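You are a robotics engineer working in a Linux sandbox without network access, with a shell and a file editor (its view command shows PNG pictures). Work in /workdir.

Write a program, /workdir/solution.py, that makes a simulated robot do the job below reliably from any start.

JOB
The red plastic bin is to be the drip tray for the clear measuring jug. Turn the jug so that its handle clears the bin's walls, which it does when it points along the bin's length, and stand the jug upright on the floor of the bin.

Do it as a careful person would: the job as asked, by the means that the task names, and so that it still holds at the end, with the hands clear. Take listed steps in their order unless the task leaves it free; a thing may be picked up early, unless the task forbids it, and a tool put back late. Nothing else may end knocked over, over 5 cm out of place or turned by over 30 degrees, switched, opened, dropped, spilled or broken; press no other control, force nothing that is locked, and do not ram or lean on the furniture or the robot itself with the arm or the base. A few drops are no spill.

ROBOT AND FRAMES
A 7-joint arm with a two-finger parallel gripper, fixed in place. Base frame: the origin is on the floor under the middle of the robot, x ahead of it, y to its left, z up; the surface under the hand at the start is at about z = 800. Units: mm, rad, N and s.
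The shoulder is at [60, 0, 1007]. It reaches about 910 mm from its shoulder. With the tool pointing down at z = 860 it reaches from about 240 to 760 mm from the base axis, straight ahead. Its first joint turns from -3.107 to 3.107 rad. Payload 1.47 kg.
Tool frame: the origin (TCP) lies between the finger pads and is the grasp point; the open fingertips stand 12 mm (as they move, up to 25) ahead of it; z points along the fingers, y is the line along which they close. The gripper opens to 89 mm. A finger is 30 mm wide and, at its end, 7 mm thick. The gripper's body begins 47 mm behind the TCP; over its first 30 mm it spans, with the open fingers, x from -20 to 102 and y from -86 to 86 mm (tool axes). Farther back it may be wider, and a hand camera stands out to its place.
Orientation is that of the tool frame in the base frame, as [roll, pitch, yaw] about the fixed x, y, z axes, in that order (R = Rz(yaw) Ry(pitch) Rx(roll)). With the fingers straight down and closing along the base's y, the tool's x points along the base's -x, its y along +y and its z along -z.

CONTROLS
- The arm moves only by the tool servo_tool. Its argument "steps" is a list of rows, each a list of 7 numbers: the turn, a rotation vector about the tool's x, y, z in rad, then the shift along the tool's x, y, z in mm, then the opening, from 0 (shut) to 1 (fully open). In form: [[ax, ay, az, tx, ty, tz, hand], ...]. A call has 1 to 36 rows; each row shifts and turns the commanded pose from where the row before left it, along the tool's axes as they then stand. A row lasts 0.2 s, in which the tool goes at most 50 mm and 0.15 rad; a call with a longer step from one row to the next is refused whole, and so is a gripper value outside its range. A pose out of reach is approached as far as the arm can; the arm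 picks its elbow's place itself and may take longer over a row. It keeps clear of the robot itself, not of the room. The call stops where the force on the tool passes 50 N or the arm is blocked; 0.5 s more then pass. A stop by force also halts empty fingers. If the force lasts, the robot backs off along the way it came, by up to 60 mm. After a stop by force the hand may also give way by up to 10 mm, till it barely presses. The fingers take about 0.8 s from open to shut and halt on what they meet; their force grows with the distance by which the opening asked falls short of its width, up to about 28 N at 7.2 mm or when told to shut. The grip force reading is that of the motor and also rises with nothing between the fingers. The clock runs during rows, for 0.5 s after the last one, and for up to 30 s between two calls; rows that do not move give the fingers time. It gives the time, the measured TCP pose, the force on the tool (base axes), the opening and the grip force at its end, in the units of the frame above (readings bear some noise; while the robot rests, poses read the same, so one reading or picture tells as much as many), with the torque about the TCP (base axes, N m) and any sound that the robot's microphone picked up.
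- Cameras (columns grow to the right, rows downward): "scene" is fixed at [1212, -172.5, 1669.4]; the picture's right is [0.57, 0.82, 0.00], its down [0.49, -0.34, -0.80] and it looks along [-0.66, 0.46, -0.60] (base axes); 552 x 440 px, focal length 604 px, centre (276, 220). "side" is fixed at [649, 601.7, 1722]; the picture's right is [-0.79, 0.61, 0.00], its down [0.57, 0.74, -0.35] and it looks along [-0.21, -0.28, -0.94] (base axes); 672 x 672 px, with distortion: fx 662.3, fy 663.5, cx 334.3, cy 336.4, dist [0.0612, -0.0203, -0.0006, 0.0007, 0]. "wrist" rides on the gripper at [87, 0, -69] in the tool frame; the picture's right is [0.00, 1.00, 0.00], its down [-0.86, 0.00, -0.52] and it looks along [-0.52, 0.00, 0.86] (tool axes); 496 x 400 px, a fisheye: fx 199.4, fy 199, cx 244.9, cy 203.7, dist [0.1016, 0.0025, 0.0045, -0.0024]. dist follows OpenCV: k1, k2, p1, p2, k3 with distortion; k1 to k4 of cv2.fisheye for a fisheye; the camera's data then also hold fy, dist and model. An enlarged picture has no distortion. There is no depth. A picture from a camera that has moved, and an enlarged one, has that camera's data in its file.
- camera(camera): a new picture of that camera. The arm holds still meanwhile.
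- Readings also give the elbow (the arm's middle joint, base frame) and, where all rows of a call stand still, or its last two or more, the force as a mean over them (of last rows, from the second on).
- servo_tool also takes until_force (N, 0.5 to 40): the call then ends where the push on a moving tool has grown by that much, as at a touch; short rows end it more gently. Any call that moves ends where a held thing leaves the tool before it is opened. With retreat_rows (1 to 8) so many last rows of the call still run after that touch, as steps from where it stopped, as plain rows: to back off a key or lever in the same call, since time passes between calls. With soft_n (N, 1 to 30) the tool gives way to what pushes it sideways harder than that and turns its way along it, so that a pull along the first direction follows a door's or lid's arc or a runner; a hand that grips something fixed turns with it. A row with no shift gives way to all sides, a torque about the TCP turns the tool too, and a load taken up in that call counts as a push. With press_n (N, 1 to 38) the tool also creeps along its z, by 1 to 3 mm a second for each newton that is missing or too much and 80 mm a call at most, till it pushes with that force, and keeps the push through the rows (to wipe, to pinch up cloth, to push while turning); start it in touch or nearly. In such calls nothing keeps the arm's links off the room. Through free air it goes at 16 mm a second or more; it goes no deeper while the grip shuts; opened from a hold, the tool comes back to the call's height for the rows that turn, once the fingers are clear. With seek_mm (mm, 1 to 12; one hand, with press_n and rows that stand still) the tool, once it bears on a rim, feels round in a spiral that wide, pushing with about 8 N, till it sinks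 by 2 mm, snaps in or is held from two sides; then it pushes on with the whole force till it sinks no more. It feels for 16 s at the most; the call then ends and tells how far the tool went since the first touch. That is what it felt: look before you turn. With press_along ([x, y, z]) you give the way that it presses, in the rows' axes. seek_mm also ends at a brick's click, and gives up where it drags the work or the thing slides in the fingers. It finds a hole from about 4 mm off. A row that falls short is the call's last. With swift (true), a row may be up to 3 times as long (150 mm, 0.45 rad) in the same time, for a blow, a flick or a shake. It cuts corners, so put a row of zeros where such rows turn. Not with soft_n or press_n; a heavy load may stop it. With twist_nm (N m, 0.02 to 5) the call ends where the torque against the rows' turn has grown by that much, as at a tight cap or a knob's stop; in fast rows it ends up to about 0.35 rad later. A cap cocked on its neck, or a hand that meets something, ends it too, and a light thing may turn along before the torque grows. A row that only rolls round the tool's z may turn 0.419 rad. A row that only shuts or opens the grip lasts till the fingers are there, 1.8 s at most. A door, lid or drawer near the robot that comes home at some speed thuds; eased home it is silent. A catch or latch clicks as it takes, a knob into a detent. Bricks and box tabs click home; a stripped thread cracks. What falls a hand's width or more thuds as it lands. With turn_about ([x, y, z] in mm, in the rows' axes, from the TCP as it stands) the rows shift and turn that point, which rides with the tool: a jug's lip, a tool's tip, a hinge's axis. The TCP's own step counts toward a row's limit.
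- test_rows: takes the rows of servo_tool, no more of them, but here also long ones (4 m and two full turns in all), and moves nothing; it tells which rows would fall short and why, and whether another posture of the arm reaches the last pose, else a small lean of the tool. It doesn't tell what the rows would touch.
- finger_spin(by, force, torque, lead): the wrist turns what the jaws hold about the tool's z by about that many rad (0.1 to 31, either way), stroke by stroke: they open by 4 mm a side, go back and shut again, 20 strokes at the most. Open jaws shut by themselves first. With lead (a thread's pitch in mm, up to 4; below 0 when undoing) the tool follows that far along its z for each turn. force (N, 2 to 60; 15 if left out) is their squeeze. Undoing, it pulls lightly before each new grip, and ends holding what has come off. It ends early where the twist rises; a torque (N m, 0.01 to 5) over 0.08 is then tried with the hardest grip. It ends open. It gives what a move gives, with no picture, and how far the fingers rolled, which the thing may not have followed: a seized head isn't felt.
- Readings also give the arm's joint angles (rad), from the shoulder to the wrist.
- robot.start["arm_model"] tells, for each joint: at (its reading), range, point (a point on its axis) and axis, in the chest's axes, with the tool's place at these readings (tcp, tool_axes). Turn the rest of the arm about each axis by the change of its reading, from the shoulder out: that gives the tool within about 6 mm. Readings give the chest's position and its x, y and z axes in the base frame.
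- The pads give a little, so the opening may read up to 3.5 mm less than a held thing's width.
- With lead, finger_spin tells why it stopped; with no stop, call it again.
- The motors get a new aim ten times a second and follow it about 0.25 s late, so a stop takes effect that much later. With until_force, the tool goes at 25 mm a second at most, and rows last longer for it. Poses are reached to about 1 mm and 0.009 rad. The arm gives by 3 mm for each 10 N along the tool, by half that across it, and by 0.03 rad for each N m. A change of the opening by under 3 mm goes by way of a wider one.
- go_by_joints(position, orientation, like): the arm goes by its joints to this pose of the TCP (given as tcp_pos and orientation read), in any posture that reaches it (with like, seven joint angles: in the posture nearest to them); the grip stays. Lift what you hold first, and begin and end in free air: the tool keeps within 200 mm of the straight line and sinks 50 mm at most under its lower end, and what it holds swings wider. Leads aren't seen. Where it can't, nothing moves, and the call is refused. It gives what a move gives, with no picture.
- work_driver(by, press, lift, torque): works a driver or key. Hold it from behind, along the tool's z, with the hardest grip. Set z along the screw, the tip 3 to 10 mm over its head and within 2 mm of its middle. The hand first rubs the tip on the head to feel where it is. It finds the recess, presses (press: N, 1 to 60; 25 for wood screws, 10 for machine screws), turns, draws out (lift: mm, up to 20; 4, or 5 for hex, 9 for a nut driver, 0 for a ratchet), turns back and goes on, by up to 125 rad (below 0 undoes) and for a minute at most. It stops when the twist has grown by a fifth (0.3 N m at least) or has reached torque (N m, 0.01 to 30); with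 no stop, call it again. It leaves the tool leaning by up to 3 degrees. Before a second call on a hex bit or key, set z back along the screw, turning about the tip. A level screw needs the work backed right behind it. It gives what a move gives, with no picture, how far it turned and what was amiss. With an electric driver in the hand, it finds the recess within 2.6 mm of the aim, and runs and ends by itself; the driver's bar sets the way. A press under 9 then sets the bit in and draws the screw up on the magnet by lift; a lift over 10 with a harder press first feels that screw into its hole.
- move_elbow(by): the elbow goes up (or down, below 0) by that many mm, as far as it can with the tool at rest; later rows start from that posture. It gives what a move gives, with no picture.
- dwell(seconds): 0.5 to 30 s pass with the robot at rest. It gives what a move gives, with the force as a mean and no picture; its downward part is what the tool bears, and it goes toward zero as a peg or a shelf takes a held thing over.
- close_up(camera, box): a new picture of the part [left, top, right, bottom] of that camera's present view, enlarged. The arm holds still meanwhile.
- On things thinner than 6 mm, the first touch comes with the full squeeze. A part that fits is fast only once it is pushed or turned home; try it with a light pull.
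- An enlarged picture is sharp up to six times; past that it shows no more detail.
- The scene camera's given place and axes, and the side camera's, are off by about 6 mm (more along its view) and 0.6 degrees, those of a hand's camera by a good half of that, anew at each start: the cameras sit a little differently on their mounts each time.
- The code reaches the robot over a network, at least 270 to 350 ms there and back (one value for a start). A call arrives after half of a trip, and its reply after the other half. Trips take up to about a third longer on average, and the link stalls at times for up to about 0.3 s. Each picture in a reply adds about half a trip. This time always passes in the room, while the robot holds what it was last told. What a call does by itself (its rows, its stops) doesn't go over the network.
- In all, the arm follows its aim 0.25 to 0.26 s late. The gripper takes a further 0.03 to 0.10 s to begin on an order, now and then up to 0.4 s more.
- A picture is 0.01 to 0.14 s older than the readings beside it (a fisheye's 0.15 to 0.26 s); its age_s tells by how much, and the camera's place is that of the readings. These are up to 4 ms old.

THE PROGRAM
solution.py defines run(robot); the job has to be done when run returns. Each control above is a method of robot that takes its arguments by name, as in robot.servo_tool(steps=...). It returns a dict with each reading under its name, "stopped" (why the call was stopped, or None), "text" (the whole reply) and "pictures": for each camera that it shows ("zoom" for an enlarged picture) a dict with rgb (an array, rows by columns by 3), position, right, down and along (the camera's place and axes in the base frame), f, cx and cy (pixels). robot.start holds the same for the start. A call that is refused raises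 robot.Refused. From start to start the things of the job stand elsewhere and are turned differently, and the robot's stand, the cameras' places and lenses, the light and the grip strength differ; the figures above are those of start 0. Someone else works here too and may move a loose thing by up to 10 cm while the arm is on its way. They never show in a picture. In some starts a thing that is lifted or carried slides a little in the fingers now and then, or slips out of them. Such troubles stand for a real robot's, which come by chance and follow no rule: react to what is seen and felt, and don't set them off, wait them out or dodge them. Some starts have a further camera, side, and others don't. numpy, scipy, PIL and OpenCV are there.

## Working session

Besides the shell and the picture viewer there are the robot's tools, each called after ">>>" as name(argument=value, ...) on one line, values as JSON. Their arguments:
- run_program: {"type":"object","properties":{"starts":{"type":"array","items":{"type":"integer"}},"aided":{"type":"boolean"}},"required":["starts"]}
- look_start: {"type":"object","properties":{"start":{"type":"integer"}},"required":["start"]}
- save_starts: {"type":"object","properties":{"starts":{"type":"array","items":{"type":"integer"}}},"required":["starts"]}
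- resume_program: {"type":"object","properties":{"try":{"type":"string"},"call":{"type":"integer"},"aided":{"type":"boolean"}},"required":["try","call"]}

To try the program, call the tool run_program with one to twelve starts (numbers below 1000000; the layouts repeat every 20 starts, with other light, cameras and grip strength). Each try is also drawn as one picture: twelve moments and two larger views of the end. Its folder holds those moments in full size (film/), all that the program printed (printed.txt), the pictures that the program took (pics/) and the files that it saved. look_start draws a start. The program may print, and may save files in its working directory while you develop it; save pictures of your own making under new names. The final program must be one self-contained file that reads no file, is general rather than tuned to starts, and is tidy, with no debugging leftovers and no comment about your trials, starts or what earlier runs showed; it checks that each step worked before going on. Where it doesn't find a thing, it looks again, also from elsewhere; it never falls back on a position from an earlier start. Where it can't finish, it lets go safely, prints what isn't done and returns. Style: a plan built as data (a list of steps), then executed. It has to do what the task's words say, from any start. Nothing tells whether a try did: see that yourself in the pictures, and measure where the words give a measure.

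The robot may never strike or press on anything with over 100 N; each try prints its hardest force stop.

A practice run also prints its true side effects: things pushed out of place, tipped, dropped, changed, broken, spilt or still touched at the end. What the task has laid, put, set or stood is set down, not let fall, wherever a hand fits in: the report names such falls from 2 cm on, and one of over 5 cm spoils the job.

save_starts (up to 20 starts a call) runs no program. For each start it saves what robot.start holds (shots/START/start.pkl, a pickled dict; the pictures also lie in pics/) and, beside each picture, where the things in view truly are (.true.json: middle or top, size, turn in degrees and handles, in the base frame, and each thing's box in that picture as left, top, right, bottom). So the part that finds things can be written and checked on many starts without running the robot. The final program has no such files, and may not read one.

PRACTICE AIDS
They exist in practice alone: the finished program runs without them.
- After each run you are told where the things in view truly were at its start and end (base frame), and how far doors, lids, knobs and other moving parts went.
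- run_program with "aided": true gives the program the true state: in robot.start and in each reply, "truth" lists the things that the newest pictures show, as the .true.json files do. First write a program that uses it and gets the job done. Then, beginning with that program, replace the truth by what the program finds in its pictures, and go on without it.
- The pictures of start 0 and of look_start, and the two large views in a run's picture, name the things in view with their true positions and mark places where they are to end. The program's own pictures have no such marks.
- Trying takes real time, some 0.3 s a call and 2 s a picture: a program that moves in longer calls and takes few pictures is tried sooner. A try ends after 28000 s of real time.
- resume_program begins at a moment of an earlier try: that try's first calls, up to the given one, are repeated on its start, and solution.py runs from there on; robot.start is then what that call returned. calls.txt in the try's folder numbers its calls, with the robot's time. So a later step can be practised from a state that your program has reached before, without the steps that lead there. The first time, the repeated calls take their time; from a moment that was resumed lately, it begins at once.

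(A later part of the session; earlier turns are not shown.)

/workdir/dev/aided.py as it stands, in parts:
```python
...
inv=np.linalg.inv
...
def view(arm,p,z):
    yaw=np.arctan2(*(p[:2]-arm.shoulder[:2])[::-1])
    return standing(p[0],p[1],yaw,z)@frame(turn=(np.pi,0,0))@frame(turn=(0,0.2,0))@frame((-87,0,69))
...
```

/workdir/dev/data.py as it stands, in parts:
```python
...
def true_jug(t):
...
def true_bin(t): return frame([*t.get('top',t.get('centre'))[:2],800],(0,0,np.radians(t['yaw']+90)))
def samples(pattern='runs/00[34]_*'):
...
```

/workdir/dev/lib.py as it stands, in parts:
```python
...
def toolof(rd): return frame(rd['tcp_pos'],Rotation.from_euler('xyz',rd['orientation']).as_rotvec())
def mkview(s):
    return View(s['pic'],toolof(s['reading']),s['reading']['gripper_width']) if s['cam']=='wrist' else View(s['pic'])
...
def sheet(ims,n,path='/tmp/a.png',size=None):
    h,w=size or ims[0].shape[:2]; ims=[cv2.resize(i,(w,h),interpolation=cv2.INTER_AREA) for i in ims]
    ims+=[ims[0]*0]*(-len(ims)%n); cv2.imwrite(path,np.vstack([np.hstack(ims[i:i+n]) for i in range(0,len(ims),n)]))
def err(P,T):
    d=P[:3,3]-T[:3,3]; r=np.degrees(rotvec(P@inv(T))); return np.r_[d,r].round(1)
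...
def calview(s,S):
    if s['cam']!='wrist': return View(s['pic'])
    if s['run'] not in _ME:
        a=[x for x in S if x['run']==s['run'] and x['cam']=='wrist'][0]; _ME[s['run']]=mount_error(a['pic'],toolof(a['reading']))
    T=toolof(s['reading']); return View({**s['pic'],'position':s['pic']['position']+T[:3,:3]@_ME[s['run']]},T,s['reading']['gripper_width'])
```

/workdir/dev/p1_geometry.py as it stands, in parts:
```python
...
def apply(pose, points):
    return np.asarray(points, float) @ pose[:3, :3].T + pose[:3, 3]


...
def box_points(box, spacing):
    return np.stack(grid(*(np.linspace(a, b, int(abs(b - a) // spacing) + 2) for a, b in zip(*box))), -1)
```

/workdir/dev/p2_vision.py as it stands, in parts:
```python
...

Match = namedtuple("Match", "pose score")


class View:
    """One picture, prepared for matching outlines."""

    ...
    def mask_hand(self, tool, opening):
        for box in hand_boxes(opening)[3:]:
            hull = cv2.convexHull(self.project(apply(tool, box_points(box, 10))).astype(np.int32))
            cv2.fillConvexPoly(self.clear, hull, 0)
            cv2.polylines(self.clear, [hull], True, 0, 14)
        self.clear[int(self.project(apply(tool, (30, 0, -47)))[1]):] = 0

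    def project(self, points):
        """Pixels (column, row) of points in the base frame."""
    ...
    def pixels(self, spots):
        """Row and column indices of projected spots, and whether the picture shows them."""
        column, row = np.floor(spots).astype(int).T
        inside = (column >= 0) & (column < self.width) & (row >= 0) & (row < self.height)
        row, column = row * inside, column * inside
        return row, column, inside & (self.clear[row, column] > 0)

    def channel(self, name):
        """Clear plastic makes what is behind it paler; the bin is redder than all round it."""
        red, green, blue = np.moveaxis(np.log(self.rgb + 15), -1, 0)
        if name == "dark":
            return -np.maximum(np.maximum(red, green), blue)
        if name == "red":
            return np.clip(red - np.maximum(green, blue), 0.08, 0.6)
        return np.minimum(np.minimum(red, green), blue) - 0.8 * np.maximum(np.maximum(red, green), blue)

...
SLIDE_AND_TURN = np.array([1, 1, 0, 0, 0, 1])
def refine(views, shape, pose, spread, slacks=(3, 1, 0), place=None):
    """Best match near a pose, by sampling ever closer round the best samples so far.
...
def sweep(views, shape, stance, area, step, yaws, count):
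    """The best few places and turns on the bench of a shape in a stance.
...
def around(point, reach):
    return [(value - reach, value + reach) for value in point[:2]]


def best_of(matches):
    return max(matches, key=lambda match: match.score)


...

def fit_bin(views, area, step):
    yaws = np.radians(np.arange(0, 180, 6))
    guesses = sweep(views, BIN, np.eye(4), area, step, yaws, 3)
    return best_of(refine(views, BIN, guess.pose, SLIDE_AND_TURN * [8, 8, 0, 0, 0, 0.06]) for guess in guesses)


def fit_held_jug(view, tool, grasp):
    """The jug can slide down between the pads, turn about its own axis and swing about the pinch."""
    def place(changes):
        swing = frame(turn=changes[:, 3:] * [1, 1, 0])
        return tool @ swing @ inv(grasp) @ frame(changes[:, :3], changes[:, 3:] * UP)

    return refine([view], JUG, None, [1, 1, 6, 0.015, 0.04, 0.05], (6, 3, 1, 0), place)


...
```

```bash
cd /workdir; cat dev/aided.py; cat dev/show.py; cat dev/data.py
```

```text
import itertools, pickle
import numpy as np
from scipy.spatial.transform import Rotation
TABLE=800.; JUG_H=145.; SLOPE=0.062
def frame(p=(0,0,0),turn=(0,0,0)):
    T=np.eye(4); T[:3,:3]=Rotation.from_rotvec(turn).as_matrix(); T[:3,3]=p; return T
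def standing(x,y,yaw,z=TABLE): return frame((x,y,z),(0,0,yaw))
def wrap(a): return (a+np.pi)%(2*np.pi)-np.pi
def heading(T,axis=0): return np.arctan2(T[1,axis],T[0,axis])
inv=np.linalg.inv
def raised(T,dz): return frame((0,0,dz))@T
def rotvec(T): return Rotation.from_matrix(T[:3,:3]).as_rotvec()
class Arm:
    def __init__(s,robot):
        s.robot=robot; s.reading=robot.start; s.opening=1.0
        m=robot.start['arm_model']; P=np.array(m['point']); ax=np.array(m['axis'][6])
        s.shoulder=P[1]+robot.start['chest position']
        v=m['tcp']-P[5]; s.hand=v@ax; s.offset=np.linalg.norm(v-s.hand*ax)
        s.span=np.linalg.norm(P[3]-P[1])+np.linalg.norm(P[5]-P[3])
    @property
    def pose(s): return frame(s.reading['tcp_pos'],Rotation.from_euler('xyz',s.reading['orientation']).as_rotvec())
    def posture(s,T):
        w=(T[:3,3]-s.hand*T[:3,2]-s.shoulder)@T[:3,:3]
        return s.span-np.hypot(np.hypot(w[0],w[1])-s.offset,w[2]),-np.arctan2(w[1],w[0])
    def path(s,A,B,pivot=(0,0,0),n=60,roll=None):
        az=lambda T:np.arctan2(*(T[:2,3]-s.shoulder[:2])[::-1])
        spin=wrap(heading(B,1)-heading(A,1))
        want=wrap(az(B)-az(A))-(s.posture(B)[1]-(s.posture(A)[1] if roll is None else roll))
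        spin+=2*np.pi*np.round((want-spin)/(2*np.pi))
        lean=rotvec(frame(turn=(0,0,-spin))@B@inv(A))
        pv=np.array([*pivot,1.]); out=[]
        for t in np.linspace(0,1,n+1):
            T=frame(turn=(0,0,spin*t))@frame(turn=lean*t)@A
            T[:3,3]+=((1-t)*A@pv+t*B@pv-T@pv)[:3]; out.append(T)
        return out
    def move(s,B,pivot=(0,0,0),step=35,turn=0.11,**k):
        A=s.pose; q=s.reading['joint angles'][6]; P=s.path(A,B,pivot,20,q)
        D=[inv(a)@b for a,b in zip(P,P[1:])]
        n=20*max(max(np.linalg.norm(d[:3,3])/step,np.linalg.norm(rotvec(d))/turn) for d in D)
        n=int(np.ceil(n))+2; w=np.minimum(np.minimum(np.arange(1,n+1),np.arange(n,0,-1)),2.); t=np.r_[0,np.cumsum(w)/w.sum()]
        P=s.path(A,B,pivot,1000,q); P=[P[int(round(x*1000))] for x in t]
        rows=[[*map(float,rotvec(d)),*map(float,d[:3,3]),s.opening] for d in (inv(a)@b for a,b in zip(P,P[1:]))]
        for i in range(0,len(rows),36):
            s.reading=s.robot.servo_tool(steps=rows[i:i+36],**k)
            if s.reading['stopped']: break
        return s.reading
    def grip(s,g):
        s.opening=g; s.reading=s.robot.servo_tool(steps=[[0,0,0,0,0,0,g]]*2)
def rim_grasp(around,flip,pitch,depth=27):
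    n=np.array([np.cos(around),np.sin(around),0]); up=np.array([0,0,1.])
    z=-(up+SLOPE*n); z/=np.linalg.norm(z); y=flip*(n-SLOPE*up); y/=np.linalg.norm(y)
    T=np.eye(4); T[:3,:3]=np.c_[np.cross(y,z),y,z]; T[:3,3]=n*(57.7-SLOPE*depth)+up*(JUG_H-depth)
    return T@frame(turn=(0,pitch,0))
def goal(b,end): return b@frame(turn=(0,0,end))@frame((-18,0,3))
def choose(arm,jug,b):
    best=[]
    for a,side,flip,pitch,end in itertools.product((50,70,90,110),(1,-1),(1,-1),(0,10,20,30),(0,np.pi)):
        G=rim_grasp(np.radians(a*side),flip,np.radians(pitch)); A=raised(jug@G,110); B=raised(goal(b,end)@G,110)
        P=[arm.posture(T) for T in arm.path(A,B,inv(G)[:3,3],8)]
        slack=min(p[0] for p in P); roll=max(abs(p[1]) for p in P)
        cost=max(0,50-slack)/10+max(0,15-slack)+max(0,roll-1.5)*2+max(0,roll-2.3)*50+abs(pitch-10)/15+abs(a-80)/40+0.3*abs(P[-1][1]-P[0][1])
        best.append((cost,a*side,flip,pitch,end,slack,roll))
    c=min(best); pass
    return rim_grasp(np.radians(c[1]),c[2],np.radians(c[3])),c[4]
def view(arm,p,z):
    yaw=np.arctan2(*(p[:2]-arm.shoulder[:2])[::-1])
    return standing(p[0],p[1],yaw,z)@frame(turn=(np.pi,0,0))@frame(turn=(0,0.2,0))@frame((-87,0,69))
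class Log:
    def __init__(s,r): s.r=r; s.start=r.start; s.Refused=r.Refused; s.L=[]; s.tag=''; s.T={}; s.see(r.start)
    def see(s,o):
        for t in o.get('truth') or []: s.T[t['name']]=t
    def __getattr__(s,n):
        def f(**k):
            o=getattr(s.r,n)(**k); s.L.append((n,s.tag,k,o)); s.see(o); return o
        return f
def run(robot):
    r=Log(robot)
    try: main(r)
    finally: pickle.dump((robot.start,r.L),open('log.pkl','wb'))
def main(r):
    arm=Arm(r)
    def jug():
        j=r.T['measuring jug']; return standing(*j['centre'][:2],np.radians(j['yaw']))@frame((-14.5,0,0))
    def bin_():
        b=r.T['reject bin']; return standing(*b.get('top',b.get('centre'))[:2],np.radians(b['yaw']+90))
    def pic(tag,*cams):
        r.tag=tag
        for c in cams or ('wrist',):
            if c in r.start['pictures']: r.camera(camera=c)
    def up():
        A=arm.pose
        if A[2,3]<1040: arm.move(raised(A,1045-A[2,3]))
    for attempt in range(3):
        up(); r.tag='tolook'; arm.move(view(arm,jug()[:3,3],1150)); pic('look','wrist','scene','side')
        if r.T['measuring jug']['tilt']>20:
            c=np.array(r.T['measuring jug']['centre']); arm.move(view(arm,c,1100)); pic('lying'); return
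        J=jug(); G,end=choose(arm,J,bin_()); arm.opening=0.55
        r.tag='tohover'; arm.move(J@G@frame((0,0,-75))); pic('hover')
        if np.linalg.norm((jug()-J)[:3,3])>5: continue
        r.tag='descend'; arm.move(J@G,step=8,until_force=4); pic('at')
        if arm.reading['stopped'] or np.linalg.norm((jug()-J)[:3,3])>5: continue
        r.tag='close'; arm.grip(0); r.tag='lift'; arm.move(raised(J@G,110),step=20); pic('lifted','wrist','scene')
        if arm.reading['gripper_width']<3: arm.grip(0.55); continue
        for k in range(3):
            B=bin_(); T=goal(B,end)@G
            r.tag='carry'; arm.move(raised(T,110),inv(G)[:3,3],step=25,turn=0.1); pic('over','wrist','scene','side')
            if np.linalg.norm((bin_()-B)[:3,3])<5 and not arm.reading['stopped']: break
        if arm.reading['gripper_width']<3: arm.grip(0.55); continue
        r.tag='lower'; arm.move(raised(T,45),step=8,until_force=4); pic('half')
        r.tag='touch'; arm.move(raised(T,-6),step=2.5,until_force=3); arm.reading=r.dwell(seconds=0.5); pic('down')
        r.tag='open'; arm.grip(0.4); arm.move(arm.pose@frame((0,0,-75)),step=15); up()
        arm.opening=1; arm.move(view(arm,B[:3,3],1130)); pic('end','wrist','scene','side'); return
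import pickle,sys,glob
for d in sys.argv[1:]:
  d='runs/'+d.replace(':','_start') if ':' in d else d
  st,L=pickle.load(open(d+'/log.pkl','rb')); print('==',d,list(st['pictures']))
  for i,(n,tag,k,o) in enumerate(L):
    T=o.get('truth') or []
    j=[t for t in T if 'jug' in t['name']]; b=[t for t in T if 'reject' in t['name']]
    js=f"J{[int(v) for v in j[0]['centre']]} y{j[0]['yaw']:.0f} t{j[0]['tilt']}" if j else ''
    if b: js+=f" B{[int(v) for v in b[0].get('top',b[0].get('centre'))[:2]]} {b[0]['yaw']:.0f}"
    ex=[f'{a}:{v}' for a,v in o.items() if a not in ('stopped','text','time_s','tcp_pos','orientation','contact_force','wrist_torque','gripper_width','finger_force','joint angles','elbow','chest position','chest axes','truth','pictures') and not a.startswith('joints allow')]
    if 'tcp_pos' in o: print(i+1,tag,o['time_s'],[round(v) for v in o['tcp_pos']],'Fz',o['contact_force'][2],'w',o['gripper_width'],'q7',round(o['joint angles'][6],1),(o['stopped'] or '')[:18],js,*[e[:150] for e in ex if not e.startswith(('stopped in','mean'))])
import pickle,glob,numpy as np
from scipy.spatial.transform import Rotation
def frame(p=(0,0,0),turn=(0,0,0)):
    T=np.eye(4); T[:3,:3]=Rotation.from_rotvec(turn).as_matrix(); T[:3,3]=p; return T
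def true_jug(t):
    a=np.radians(t['yaw']); c=np.array(t['centre'])
    if t['tilt']<4: return frame(c+[0,0,-72.3],(0,0,a))@frame((-14.5,0,0))
    from scipy.optimize import least_squares
    h=np.array(t['handles'][0])-c; best=[]
    for s in np.arange(0,6.28,0.8):
        def f(v):
            R=Rotation.from_rotvec(v).as_matrix()
            return np.r_[R@[80,0,8]-h,(np.degrees(np.arccos(np.clip(R[2,2],-1,1)))-t['tilt'])*2,np.degrees((np.arctan2(R[1,0],R[0,0])-a+np.pi)%(2*np.pi)-np.pi)]
        v0=(Rotation.from_rotvec(np.radians(t['tilt'])*np.array([np.cos(s),np.sin(s),0]))*Rotation.from_rotvec([0,0,a])).as_rotvec()
        r=least_squares(f,v0); best.append((r.cost,tuple(r.x)))
    return frame(c,min(best)[1])@frame((-14.5,0,-72.5))
def true_bin(t): return frame([*t.get('top',t.get('centre'))[:2],800],(0,0,np.radians(t['yaw']+90)))
def samples(pattern='runs/00[34]_*'):
    for d in sorted(glob.glob(pattern)):
        st,L=pickle.load(open(d+'/log.pkl','rb')); T={}; rd=st
        for i,(n,tag,k,o) in enumerate([('start','start',{},st)]+L):
            for t in o.get('truth') or []: T[t['name']]=t
            if 'tcp_pos' in o: rd=o
            for c,p in o.get('pictures',{}).items():
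                yield dict(run=d[5:],i=i,tag=tag,cam=c,pic=p,jug=T.get('measuring jug'),bin=T.get('reject bin'),reading=rd)
```

View /workdir/start0/pics/000_scene.png

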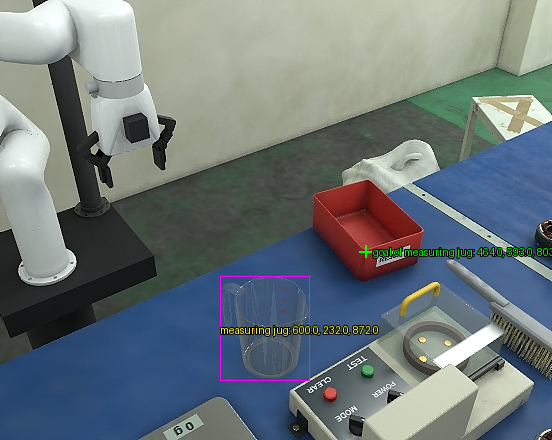

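```bash
cd /workdir; ls runs/004_start13 runs/004_start13/pics runs/004_start13/film; python3 dev/show.py 004:13 003:0; cat runs/004_start13/calls.txt | tail -15; python3 -c "
import pickle
s=pickle.load(open('shots/0/start.pkl','rb')); print(s.keys()); print(s['arm_model']); print(s['text'])"; cat shots/0/pics/*scene.true.json | head -120
```

```text
runs/004_start13:
calls.txt
film
film.png
log.pkl
pics
printed.txt
solution.py

runs/004_start13/film:
00_0s.png
01_8s.png
02_8s.png
03_17s.png
04_23s.png
05_23s.png
06_26s.png
07_33s.png
08_34s.png
09_43s.png
10_44s.png
11_47s.png

runs/004_start13/pics:
000_scene.json
000_scene.png
000_side.json
000_side.png
000_wrist.json
000_wrist.png
003_wrist.json
003_wrist.png
004_scene.json
004_scene.png
005_side.json
005_side.png
007_wrist.json
007_wrist.png
010_wrist.json
010_wrist.png
013_wrist.json
013_wrist.png
015_scene.json
015_scene.png
017_wrist.json
017_wrist.png
018_scene.json
018_scene.png
019_side.json
019_side.png
022_wrist.json
022_wrist.png
023_scene.json
023_scene.png
024_side.json
024_side.png
029_wrist.json
029_wrist.png
030_scene.json
030_scene.png
031_side.json
031_side.png
033_wrist.json
033_wrist.png
== runs/004_start13 ['scene', 'wrist', 'side']
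1 tolook 7.5 [433, -59, 1064] Fz 0.1 w 88.9 q7 0.1  J[502, -55, 872] y97 t0 B[467, 542] -47
5 tohover 12.4 [545, -18, 988] Fz 0.3 w 48.7 q7 1.4  J[502, -55, 872] y97 t0 B[467, 542] -47
7 descend 17.0 [554, -44, 918] Fz 0.5 w 48.7 q7 1.4  J[502, -55, 872] y97 t0 B[467, 542] -47
9 close 19.4 [554, -44, 918] Fz -0.6 w 7.4 q7 1.4  J[504, -57, 873] y100 t0 B[467, 542] -47
10 lift 21.9 [554, -45, 1027] Fz -1.8 w 7.4 q7 1.3  J[504, -57, 982] y100 t1 B[467, 542] -47
13 carry 25.2 [538, 81, 1028] Fz -0.8 w 0.3 q7 1.1 stopped in row 8:  J[643, -131, 851] y45 t86 B[467, 542] -47 heard:thud
17 carry 32.8 [434, 577, 1030] Fz 1.3 w 0.3 q7 0.1  J[643, -131, 851] y45 t86 B[467, 542] -47
21 over 36.2 [435, 577, 1029] Fz 0.0 w 48.2 q7 0.1  J[643, -131, 851] y45 t86 B[467, 542] -47
22 over 37.7 [434, 578, 1045] Fz -0.3 w 48.2 q7 0.1  J[643, -131, 851] y45 t86 B[467, 542] -47
23 tolook 43.2 [565, -124, 1064] Fz -0.1 w 48.2 q7 -0.0  J[643, -131, 851] y45 t86 B[467, 542] -47
27 look 46.5 [574, -114, 1016] Fz 0.4 w 48.2 q7 0.0  J[643, -131, 851] y45 t86 B[467, 542] -47
== runs/003_start0 ['scene', 'wrist', 'side']
1 tolook 6.3 [548, 210, 1066] Fz -0.5 w 88.9 q7 -0.0  J[600, 232, 872] y-157 t0 B[464, 593] 80
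5 tohover 10.1 [613, 171, 988] Fz -0.4 w 48.9 q7 -0.3  J[589, 294, 872] y-158 t0 B[464, 593] 80
7 hover 12.3 [613, 171, 1045] Fz 0.1 w 48.9 q7 -0.2  J[585, 316, 872] y-159 t0 B[464, 593] 80
8 tolook 14.4 [537, 285, 1066] Fz -1.2 w 48.9 q7 -0.0  J[585, 316, 872] y-159 t0 B[464, 593] 80
12 tohover 18.2 [597, 255, 988] Fz 0.0 w 48.9 q7 -0.0  J[585, 316, 872] y-159 t0 B[464, 593] 80
14 descend 22.7 [619, 270, 918] Fz -0.3 w 48.9 q7 -0.1  J[585, 316, 872] y-159 t0 B[464, 593] 80
16 close 25.1 [619, 270, 918] Fz 0.5 w 6.6 q7 -0.1  J[588, 317, 873] y-162 t0 B[464, 593] 80
17 lift 27.6 [618, 269, 1028] Fz 0.2 w 0.0 q7 -0.0  J[547, 323, 880] y-157 t27 B[464, 593] 80
20 lifted 30.5 [617, 269, 1028] Fz 0.3 w 48.8 q7 -0.0  J[490, 392, 848] y-123 t86 B[464, 593] 80
21 lifted 32.0 [618, 269, 1044] Fz 0.3 w 48.8 q7 -0.0  J[490, 392, 848] y-123 t86 B[464, 593] 80
22 tolook 34.5 [444, 356, 1065] Fz -0.6 w 48.8 q7 0.0  J[490, 392, 848] y-123 t86 B[464, 593] 80
14 25.6 s camera
15 26.1 s camera
16 26.6 s camera
17 32.8 s servo_tool
18 33.2 s camera
19 33.7 s camera
20 34.2 s camera
21 36.2 s servo_tool
22 37.7 s servo_tool
23 43.2 s servo_tool
24 43.6 s camera
25 44.1 s camera
26 44.6 s camera
27 46.5 s servo_tool
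28 46.8 s camera
dict_keys(['stopped', 'text', 'time_s', 'tcp_pos', 'orientation', 'contact_force', 'wrist_torque', 'gripper_width', 'finger_force', 'joint angles', 'elbow', 'chest position', 'chest axes', 'pictures', 'arm_model'])
{'at': [1.09519, -0.60877, -0.44768, 2.1314, -0.25063, 1.57115, -2.42164], 'range': [[-3.05433, 3.05433], [-2.02458, 2.05949], [-3.05433, 3.05433], [-0.05236, 3.15905], [-3.05433, 3.05433], [-1.65806, 3.10669], [-3.05433, 3.05433]], 'point': [[60.0, 0.0, 0.0], [60.0, 0.0, 0.0], [-16.7, -149.0, 240.3], [21.3, -124.9, 267.4], [291.4, 86.5, 342.7], [291.4, 86.5, 342.7], [348.6, 136.5, 245.7]], 'axis': [[0.0, 0.0, 1.0], [-0.889, 0.4578, 0.0], [-0.2618, -0.5085, 0.8203], [-0.6388, 0.7284, 0.2476], [0.7519, 0.6593, 0.0005], [-0.6593, 0.7519, -0.0005], [0.0004, -0.0003, -1.0]], 'slides': [False, False, False, False, False, False, False], 'tcp': [348.7, 136.5, 95.9], 'tool_axes': [[-1.0, 0.0002, -0.0004], [0.0002, 1.0, -0.0003], [0.0004, -0.0003, -1.0]]}
time_s: 0.0
tcp_pos: [348.8, 136.8, 1102.7]
orientation: [3.142, 0.0, -3.141]
contact_force: [0.8, 0.1, 0.6]
wrist_torque: [-0.03, 0.03, 0.02]
gripper_width: 88.9
finger_force: 0.1
joint angles: [1.096, -0.609, -0.449, 2.131, -0.251, 1.571, -2.421]
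elbow: [22.3, -124.7, 1274.7]
chest position: [-0.0, -0.1, 1007.0]
chest axes: [[1.0, 0.0, 0.0], [0.0, 1.0, 0.0], [0.0, 0.0, 1.0]]
{"time_s": 0.0, "things": [{"name": "measuring jug", "centre": [600.0, 232.0, 872.0], "size": [173.0, 120.0, 145.0], "yaw": -157.0, "tilt": 0, "foot_top_z": [800.0, 945.0], "handles": [[525.0, 201.0, 880.0]], "box": [220, 276, 309, 380]}, {"name": "reject bin", "top": [464.0, 593.0, 803.0], "size": [134.0, 200.0], "yaw": 80.0}]}
```

```bash
cd /workdir; python3 - <<'E'
import cv2,numpy as np
a=cv2.imread('runs/004_start13/pics/031_side.png'); b=cv2.imread('runs/004_start13/pics/033_wrist.png')
import glob
print(sorted(glob.glob('runs/003_start0/pics/*.png')))
c=cv2.imread(sorted(glob.glob('runs/003_start0/pics/*side.png'))[-1]); d=cv2.imread(sorted(glob.glob('runs/003_start0/pics/*wrist.png'))[-1])
r=lambda i:cv2.resize(i,(int(i.shape[1]*560/i.shape[0]),560))
cv2.imwrite('/tmp/a.png',np.vstack([np.hstack([r(a),r(b)]),np.hstack([r(c),r(d)])]))
E
```

```text
['runs/003_start0/pics/000_scene.png', 'runs/003_start0/pics/000_side.png', 'runs/003_start0/pics/000_wrist.png', 'runs/003_start0/pics/003_wrist.png', 'runs/003_start0/pics/004_scene.png', 'runs/003_start0/pics/005_side.png', 'runs/003_start0/pics/007_wrist.png', 'runs/003_start0/pics/011_wrist.png', 'runs/003_start0/pics/012_scene.png', 'runs/003_start0/pics/013_side.png', 'runs/003_start0/pics/015_wrist.png', 'runs/003_start0/pics/018_wrist.png', 'runs/003_start0/pics/021_wrist.png', 'runs/003_start0/pics/023_scene.png', 'runs/003_start0/pics/028_wrist.png', 'runs/003_start0/pics/029_scene.png', 'runs/003_start0/pics/030_side.png']
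```

View /tmp/a.png

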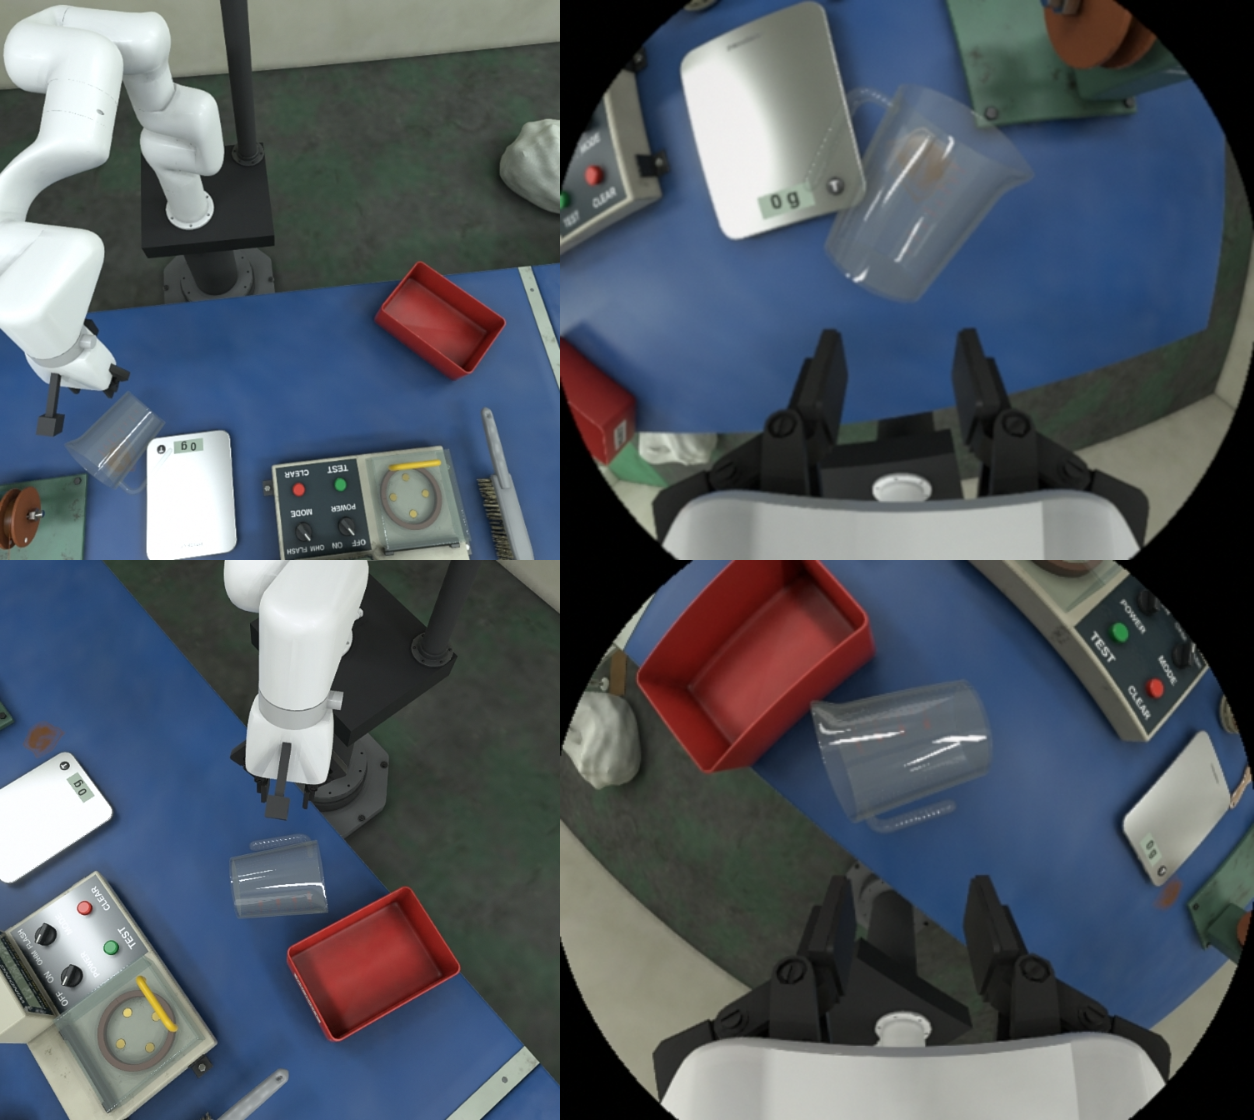

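```bash
cd /workdir; cat > /tmp/t1.py <<'E'
exec(open('/workdir/dev/lib.py').read())
import pickle,json
for k in range(20):
    st=pickle.load(open(f'shots/{k}/start.pkl','rb')); T={}
    for f in glob.glob(f'shots/{k}/pics/*.true.json'):
        for t in json.load(open(f))['things']: T[t['name']]=t
    B=true_bin(T['reject bin']); out=[]
    for c,p in st['pictures'].items():
        v=View(p,toolof(st),89) if c=='wrist' else View(p)
        t=time.time(); m=fit_bin([v],WORK_AREA,14); e=err(m.pose,B)
        out.append(f"{c} {m.score:.2f} d{np.hypot(*e[:2]):4.0f} y{(e[5]+90)%180-90:5.1f} {time.time()-t:.1f}s")
    print(k,' | '.join(out),flush=True)
E
python3 /tmp/t1.py
```

```text
0 scene 0.60 d  29 y  0.9 17.1s | wrist 0.70 d   6 y -0.4 20.8s | side 0.39 d  19 y  0.4 21.5s
1 scene 0.72 d   8 y -0.2 17.6s | wrist 0.51 d   4 y  0.7 18.9s | side 0.78 d  16 y  0.0 24.3s
2 scene 0.63 d  12 y  0.3 21.0s | wrist 0.71 d   5 y -0.1 27.7s | side 0.46 d  12 y -0.5 25.1s
3 scene 0.56 d  12 y -1.0 18.7s | wrist 0.76 d  10 y  0.5 20.8s | side 0.77 d   3 y -0.2 22.1s
4 scene 0.72 d  16 y  0.9 20.9s | wrist 0.62 d   2 y  0.9 19.4s | side 0.76 d   2 y  0.7 22.9s
5 scene 0.76 d  12 y  0.0 18.2s | wrist 0.55 d   8 y -1.3 17.1s | side 0.71 d   4 y -0.6 23.2s
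6 scene 0.69 d  10 y  1.2 22.7s | wrist 0.71 d   3 y  0.0 19.2s | side 0.63 d   7 y  0.4 22.7s
7 scene 0.70 d  10 y  1.1 16.7s | wrist 0.63 d   5 y  0.7 18.8s | side 0.73 d  11 y  0.1 22.2s
8 scene 0.67 d   4 y  2.1 19.1s | wrist 0.73 d   6 y  0.2 22.8s | side 0.49 d   9 y -0.2 25.3s
Still running in the background as job /tmp/bash_jobs.1000/78864a30fb88 (pid 1914).
```

```bash
cd /workdir; cat > /tmp/t2.py <<'E'
exec(open('/workdir/dev/lib.py').read())
S=list(samples('runs/004_start1[0346]'))
ims=[]
for s in S:
    if s['tag']!='look' or s['i']>6: continue
    v=mkview(s); J=true_jug(s['jug'])
    lg=np.log(v.rgb+10); tint=lg-lg.mean(2,keepdims=True)
    a=np.linspace(0,6.28,60); ring=np.concatenate([J[:3,3]+r*np.c_[np.cos(a),np.sin(a),0*a] for r in (90,120,150)])
    r,c,sh=v.pixels(v.project(ring)); b=np.median(tint[r[sh],c[sh]],0)
    along=tint@b/(b@b); off=norm(tint-along[...,None]*b,axis=2)/norm(b)
    print(s['run'],s['cam'],b,np.median(v.rgb[r[sh],c[sh]],0))
    im=v.picture['rgb'][...,::-1].copy()
    m=np.zeros_like(im); m[(along>0.2)&(off<0.25)]=(0,90,0); m[(along>0.35)&(off<0.25)]=(0,200,200); m[(along>0.6)&(off<0.25)]=(255,255,255)
    ims+=[im,m]
sheet(ims[:20],4,size=(330,400))
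E
python3 /tmp/t2.py
```

```text
004_start10 wrist [-0.29 -0.    0.3 ] [ 57.61  77.45 108.62]
004_start10 scene [-0.43  0.01  0.42] [ 54.89  89.7  129.92]
004_start10 side [-0.27 -0.02  0.29] [ 70.29  93.45 133.03]
004_start13 wrist [-0.26 -0.01  0.28] [ 80.22 101.56 136.32]
004_start13 scene [-0.41  0.01  0.41] [ 49.51  79.49 116.9 ]
004_start13 side [-0.38 -0.    0.38] [ 60.69  92.68 137.43]
004_start14 wrist [-0.17 -0.01  0.18] [ 76.65  94.69 123.52]
004_start14 scene [-0.39  0.01  0.39] [ 48.08  71.52 107.57]
004_start14 side [-0.25 -0.02  0.28] [ 62.6   83.41 119.36]
004_start16 wrist [-0.25 -0.02  0.28] [ 64.88  85.19 117.79]
004_start16 scene [-0.46  0.01  0.45] [ 49.86  86.03 135.45]
004_start16 side [-0.28 -0.02  0.3 ] [ 82.04 104.96 146.87]
```

View /tmp/a.png

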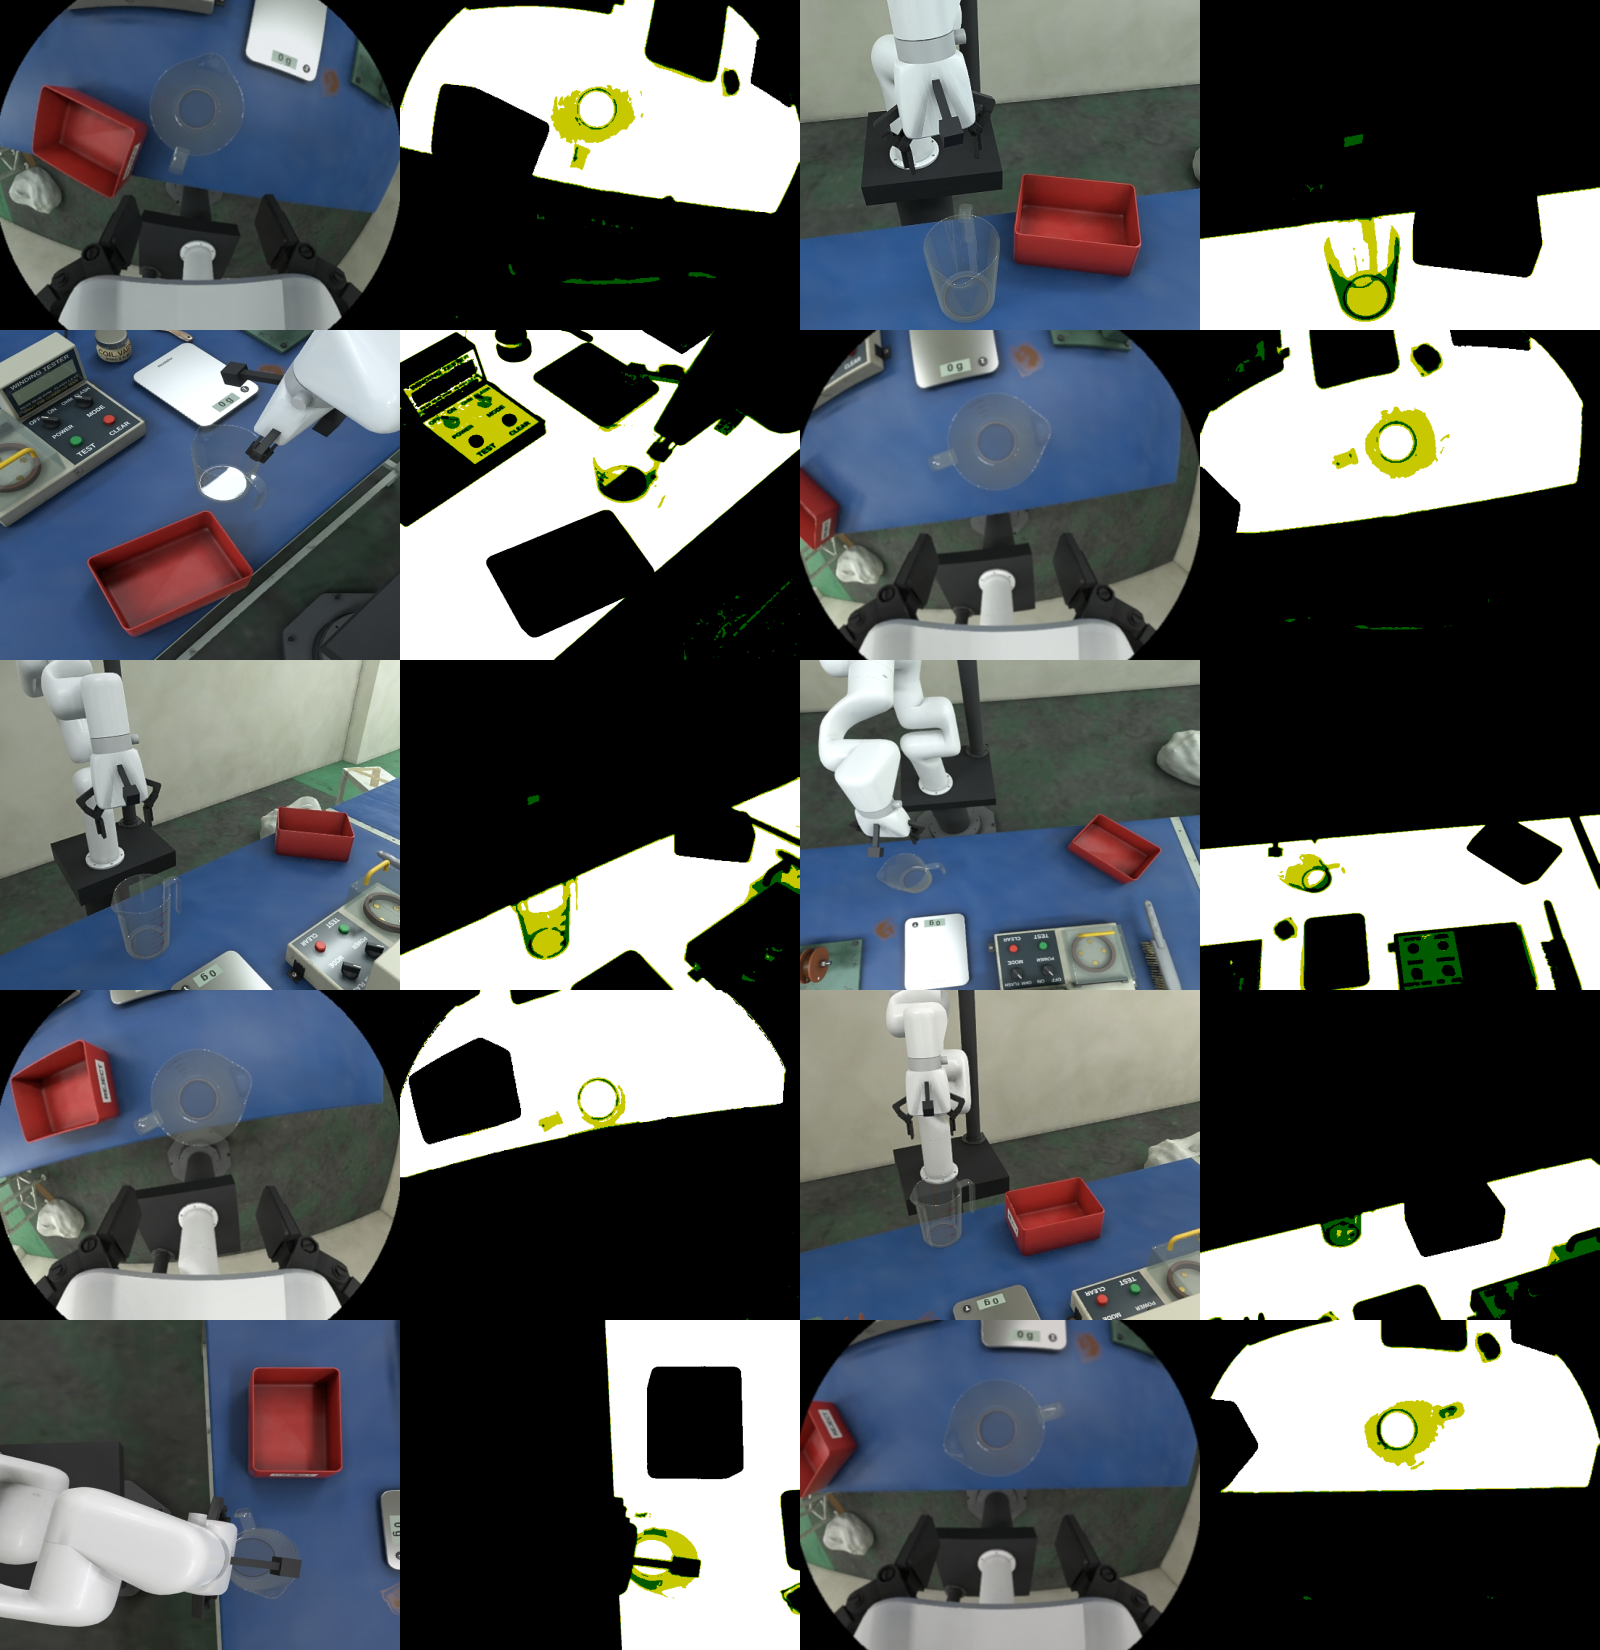

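```bash
cd /workdir; kill -- -$(cat /tmp/bash_jobs.1000/78864a30fb88/pid); python3 - <<'E'
p='dev/p2_vision.py'; s=open(p).read()
old=s[s.index("def fit_bin(views, area, step):"):s.index("def fit_held_jug")]
new='''def fit_bin(view):
    """The bin's pose, sought round the reddest stretch of the bench."""
    red = view.sample(view.channel("red") > 0.3, CELLS + BIN_HEIGHT / 2 * UP)
    spot = CELLS.reshape(-1, 3)[np.argmax(ndimage.gaussian_filter(red.astype(float), 50 / CELL, mode="constant"))]
    guesses = sweep([view], BIN, np.eye(4), around(spot, 60), 12, np.radians(np.arange(0, 180, 6)), 2)
    return best_of(refine([view], BIN, guess.pose, SLIDE_AND_TURN * [8, 8, 0, 0, 0, 0.06]) for guess in guesses)


'''
s=s.replace(old,new)
s=s.replace('''        column, row = np.floor(spots).astype(int).T
''','''        column, row = np.moveaxis(np.floor(spots).astype(int), -1, 0)
''')
s=s.replace('''    def channel(self, name):''','''    def sample(self, mask, points):
        """Which points are shown on pixels of a mask."""
        row, column, shown = self.pixels(self.project(points))
        return mask[row, column] & shown

    def silhouette(self, points, margin):
        """Mask of the convex hull of points, grown by a margin in pixels."""
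        mask = np.zeros_like(self.clear)
        hull = cv2.convexHull(self.project(points).astype(np.int32))
        cv2.fillConvexPoly(mask, hull, 1)
        return cv2.polylines(mask, [hull], True, 1, 2 * margin) > 0

    def channel(self, name):''')
s=s.replace('''            hull = cv2.convexHull(self.project(apply(tool, box_points(box, 10))).astype(np.int32))
            cv2.fillConvexPoly(self.clear, hull, 0)
            cv2.polylines(self.clear, [hull], True, 0, 14)
''','''            self.clear[self.silhouette(apply(tool, box_points(box, 10)), 7)] = 0
''')
s=s.replace('''Match = namedtuple("Match", "pose score")
''','''Match = namedtuple("Match", "pose score")

CELL = 10.0
CELLS = np.stack(np.meshgrid(*(np.arange(low, high, CELL) for low, high in WORK_AREA), BENCH, indexing="ij"), -1)[:, :, 0]
''')
open(p,'w').write(s)
E
cat > dev/p3_room.py <<'E'
# ---------------------------------------------------------------- what else stands on the bench

class Room:
    """How high things can at most stand on the bench: where bare bench is seen, the line of sight is free."""

    TALLEST = 200.0

    def __init__(self, views, jug, tray):
        self.heights = np.full(CELLS.shape[:2], self.TALLEST)
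        bare = [self.bare_bench(view, jug) for view in views]
        for height in np.arange(self.TALLEST - 10, -1, -10):
            free = [view.sample(mask, CELLS + height * UP) for view, mask in zip(views, bare)]
            self.heights[np.any(free, 0)] = height

        outside = (abs(apply(inv(tray), CELLS)[..., :2]) - [BIN_LENGTH / 2, BIN_WIDTH / 2]).max(-1)
        self.heights[outside < 40] = np.minimum(self.heights[outside < 40], BIN_HEIGHT)
        self.heights[abs(outside + 3) < CELL] = BIN_HEIGHT
        self.heights[outside < -3 - CELL] = BIN_FLOOR

        seen = np.argwhere(self.heights == 0)[:, ::-1].astype(np.int32)
        bench = cv2.fillConvexPoly(np.zeros(self.heights.shape, np.uint8), cv2.convexHull(seen), 1) > 0
        self.heights[(np.cumsum(bench, 0) == 0) & bench.any(0) & (outside > CELL)] = 0
        self.space = ndimage.distance_transform_edt(bench & (self.heights == 0) & (outside > 0)) * CELL

    @staticmethod
    def bare_bench(view, jug):
        """Mask of the pixels with the colour that most of the bench has; behind the jug it may be paler."""
        tint = np.log(view.rgb + 10)
        tint -= tint.mean(2, keepdims=True)
        row, column, shown = view.pixels(view.project(CELLS))
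        samples = tint[row[shown], column[shown]][::8]
        if len(samples) < 20:
            return np.zeros(view.clear.shape, bool)
        alike = norm(samples[:, None] - samples, axis=2) < 0.25 * norm(samples, axis=1)
        usual = samples[np.argmax(alike.sum(0))]
        depth = tint @ usual / (usual @ usual)
        same_hue = norm(tint - depth[..., None] * usual, axis=2) < 0.25 * norm(usual)
        least = np.where(view.silhouette(apply(jug, JUG.points), 3), 0.15, 0.55)
        return ndimage.binary_erosion(ndimage.binary_closing(same_hue & (depth > least), iterations=2))

    def overlap(self, poses, points):
        """For each pose, how deep (mm) the deepest of the points lies in what may stand there."""
        places = points @ np.swapaxes(poses[..., :3, :3], -1, -2) + poses[..., None, :3, 3]
        cell = np.clip(np.rint((places[..., :2] - CELLS[0, 0, :2]) / CELL).astype(int), 0, np.array(CELLS.shape[:2]) - 1)
        return (BENCH + self.heights[cell[..., 0], cell[..., 1]] - places[..., 2]).max(-1)


E
cat > /tmp/t1.py <<'E'
exec(open('/workdir/dev/lib.py').read())
import pickle,json
for k in range(20):
    st=pickle.load(open(f'shots/{k}/start.pkl','rb')); T={}
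    for f in glob.glob(f'shots/{k}/pics/*.true.json'):
        for t in json.load(open(f))['things']: T[t['name']]=t
    B=true_bin(T['reject bin']); out=[]
    for c,p in st['pictures'].items():
        v=View(p,toolof(st),89) if c=='wrist' else View(p)
        t=time.time(); m=fit_bin(v); e=err(m.pose,B)
        out.append(f"{c} {m.score:.2f} d{np.hypot(*e[:2]):4.0f} y{(e[5]+90)%180-90:5.1f} {time.time()-t:.1f}s")
    print(k,' | '.join(out),flush=True)
E
python3 /tmp/t1.py
cat > /tmp/t2.py <<'E'
exec(open('/workdir/dev/lib.py').read())
S=list(samples('runs/004_start*'))
ims=[]
for run in sorted({s['run'] for s in S})[:12]:
    ss=[s for s in S if s['run']==run and (s['tag']=='start' or (s['tag']=='look' and s['i']<6))]
    ss=[s for s in ss if s['cam']=='wrist']
    t=time.time(); J=true_jug(ss[-1]['jug'])
    R=Room([calview(s,S) for s in ss],J,true_bin(ss[0]['bin']))
    im=cv2.applyColorMap((R.heights*255/200).astype(np.uint8),cv2.COLORMAP_JET); im[R.space>0]=(R.space[R.space>0]*1.5)[:,None]
    im=cv2.resize(im,None,fx=4,fy=4,interpolation=0); c=(J[:2,3]-CELLS[0,0,:2])/CELL*4
    cv2.circle(im,(int(c[1]),int(c[0])),23,(255,0,255),1); cv2.putText(im,run,(5,15),0,0.5,(255,255,255)); ims.append(im)
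print(time.time()-t)
sheet(ims,3)
E
python3 /tmp/t2.py
```

```text
0 scene 0.60 d  29 y  1.0 2.7s | wrist 0.71 d   6 y -0.5 2.0s | side 0.73 d   2 y  0.5 5.4s
1 scene 0.72 d   8 y -0.3 2.3s | wrist 0.51 d   4 y  0.7 2.0s | side 0.79 d  16 y  0.0 4.4s
2 scene 0.61 d  11 y  0.5 3.7s | wrist 0.71 d   5 y -0.2 2.1s | side 0.46 d  12 y -0.5 4.2s
3 scene 0.56 d  12 y -1.0 3.6s | wrist 0.75 d  10 y  0.5 3.1s | side 0.78 d   3 y -0.2 6.0s
4 scene 0.72 d  16 y  0.8 5.2s | wrist 0.58 d   2 y  1.0 2.8s | side 0.76 d   2 y  0.7 5.5s
5 scene 0.76 d  12 y -0.1 2.9s | wrist 0.57 d   8 y -1.0 2.4s | side 0.71 d   4 y -0.6 5.8s
6 scene 0.69 d  10 y  1.2 3.2s | wrist 0.71 d   3 y  0.0 2.4s | side 0.63 d   7 y  0.5 4.2s
7 scene 0.70 d  10 y  1.2 4.5s | wrist 0.63 d   5 y  0.6 4.8s | side 0.72 d  11 y  0.1 10.9s
8 scene 0.65 d   4 y  1.9 3.6s | wrist 0.73 d   6 y  0.2 2.3s | side 0.48 d   9 y -0.3 4.6s
9 scene 0.65 d  15 y  0.2 3.8s | wrist 0.69 d  13 y  0.8 2.1s | side 0.51 d  11 y -0.1 6.4s
10 scene 0.69 d   2 y -0.1 1.9s | wrist 0.44 d   4 y  0.1 2.5s | side 0.59 d   3 y -0.5 6.3s
11 scene 0.71 d  13 y -0.1 4.1s | wrist 0.58 d   4 y  0.1 2.1s | side 0.70 d   6 y -0.3 5.2s
12 scene 0.80 d  19 y -0.6 3.4s | wrist 0.68 d   7 y -0.9 3.4s | side 0.65 d   7 y -0.5 4.8s
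13 scene 0.73 d  15 y -0.7 2.4s | wrist 0.54 d   3 y  0.8 2.4s | side 0.71 d   1 y  0.4 5.6s
14 scene 0.68 d  27 y  1.3 3.2s | wrist 0.71 d   7 y  0.4 2.0s | side 0.78 d  14 y  0.4 4.2s
15 scene 0.73 d   4 y -0.2 4.3s | wrist 0.67 d   6 y -0.1 2.5s | side 0.73 d   4 y  0.1 5.4s
16 scene 0.74 d   9 y  0.1 3.2s | wrist 0.54 d   2 y  0.5 2.2s | side 0.80 d   5 y  0.5 6.5s
17 scene 0.70 d  19 y  1.7 3.5s | wrist 0.66 d   5 y  0.6 2.1s | side 0.72 d   2 y  0.7 4.0s
18 scene 0.45 d  16 y  0.0 2.9s | wrist 0.68 d   2 y -0.6 2.5s | side 0.52 d   1 y -0.5 5.3s
19 scene 0.70 d   7 y -0.6 2.5s | wrist 0.64 d   1 y -0.1 2.1s | side 0.75 d   4 y -0.5 4.3s
2.5724947452545166
```

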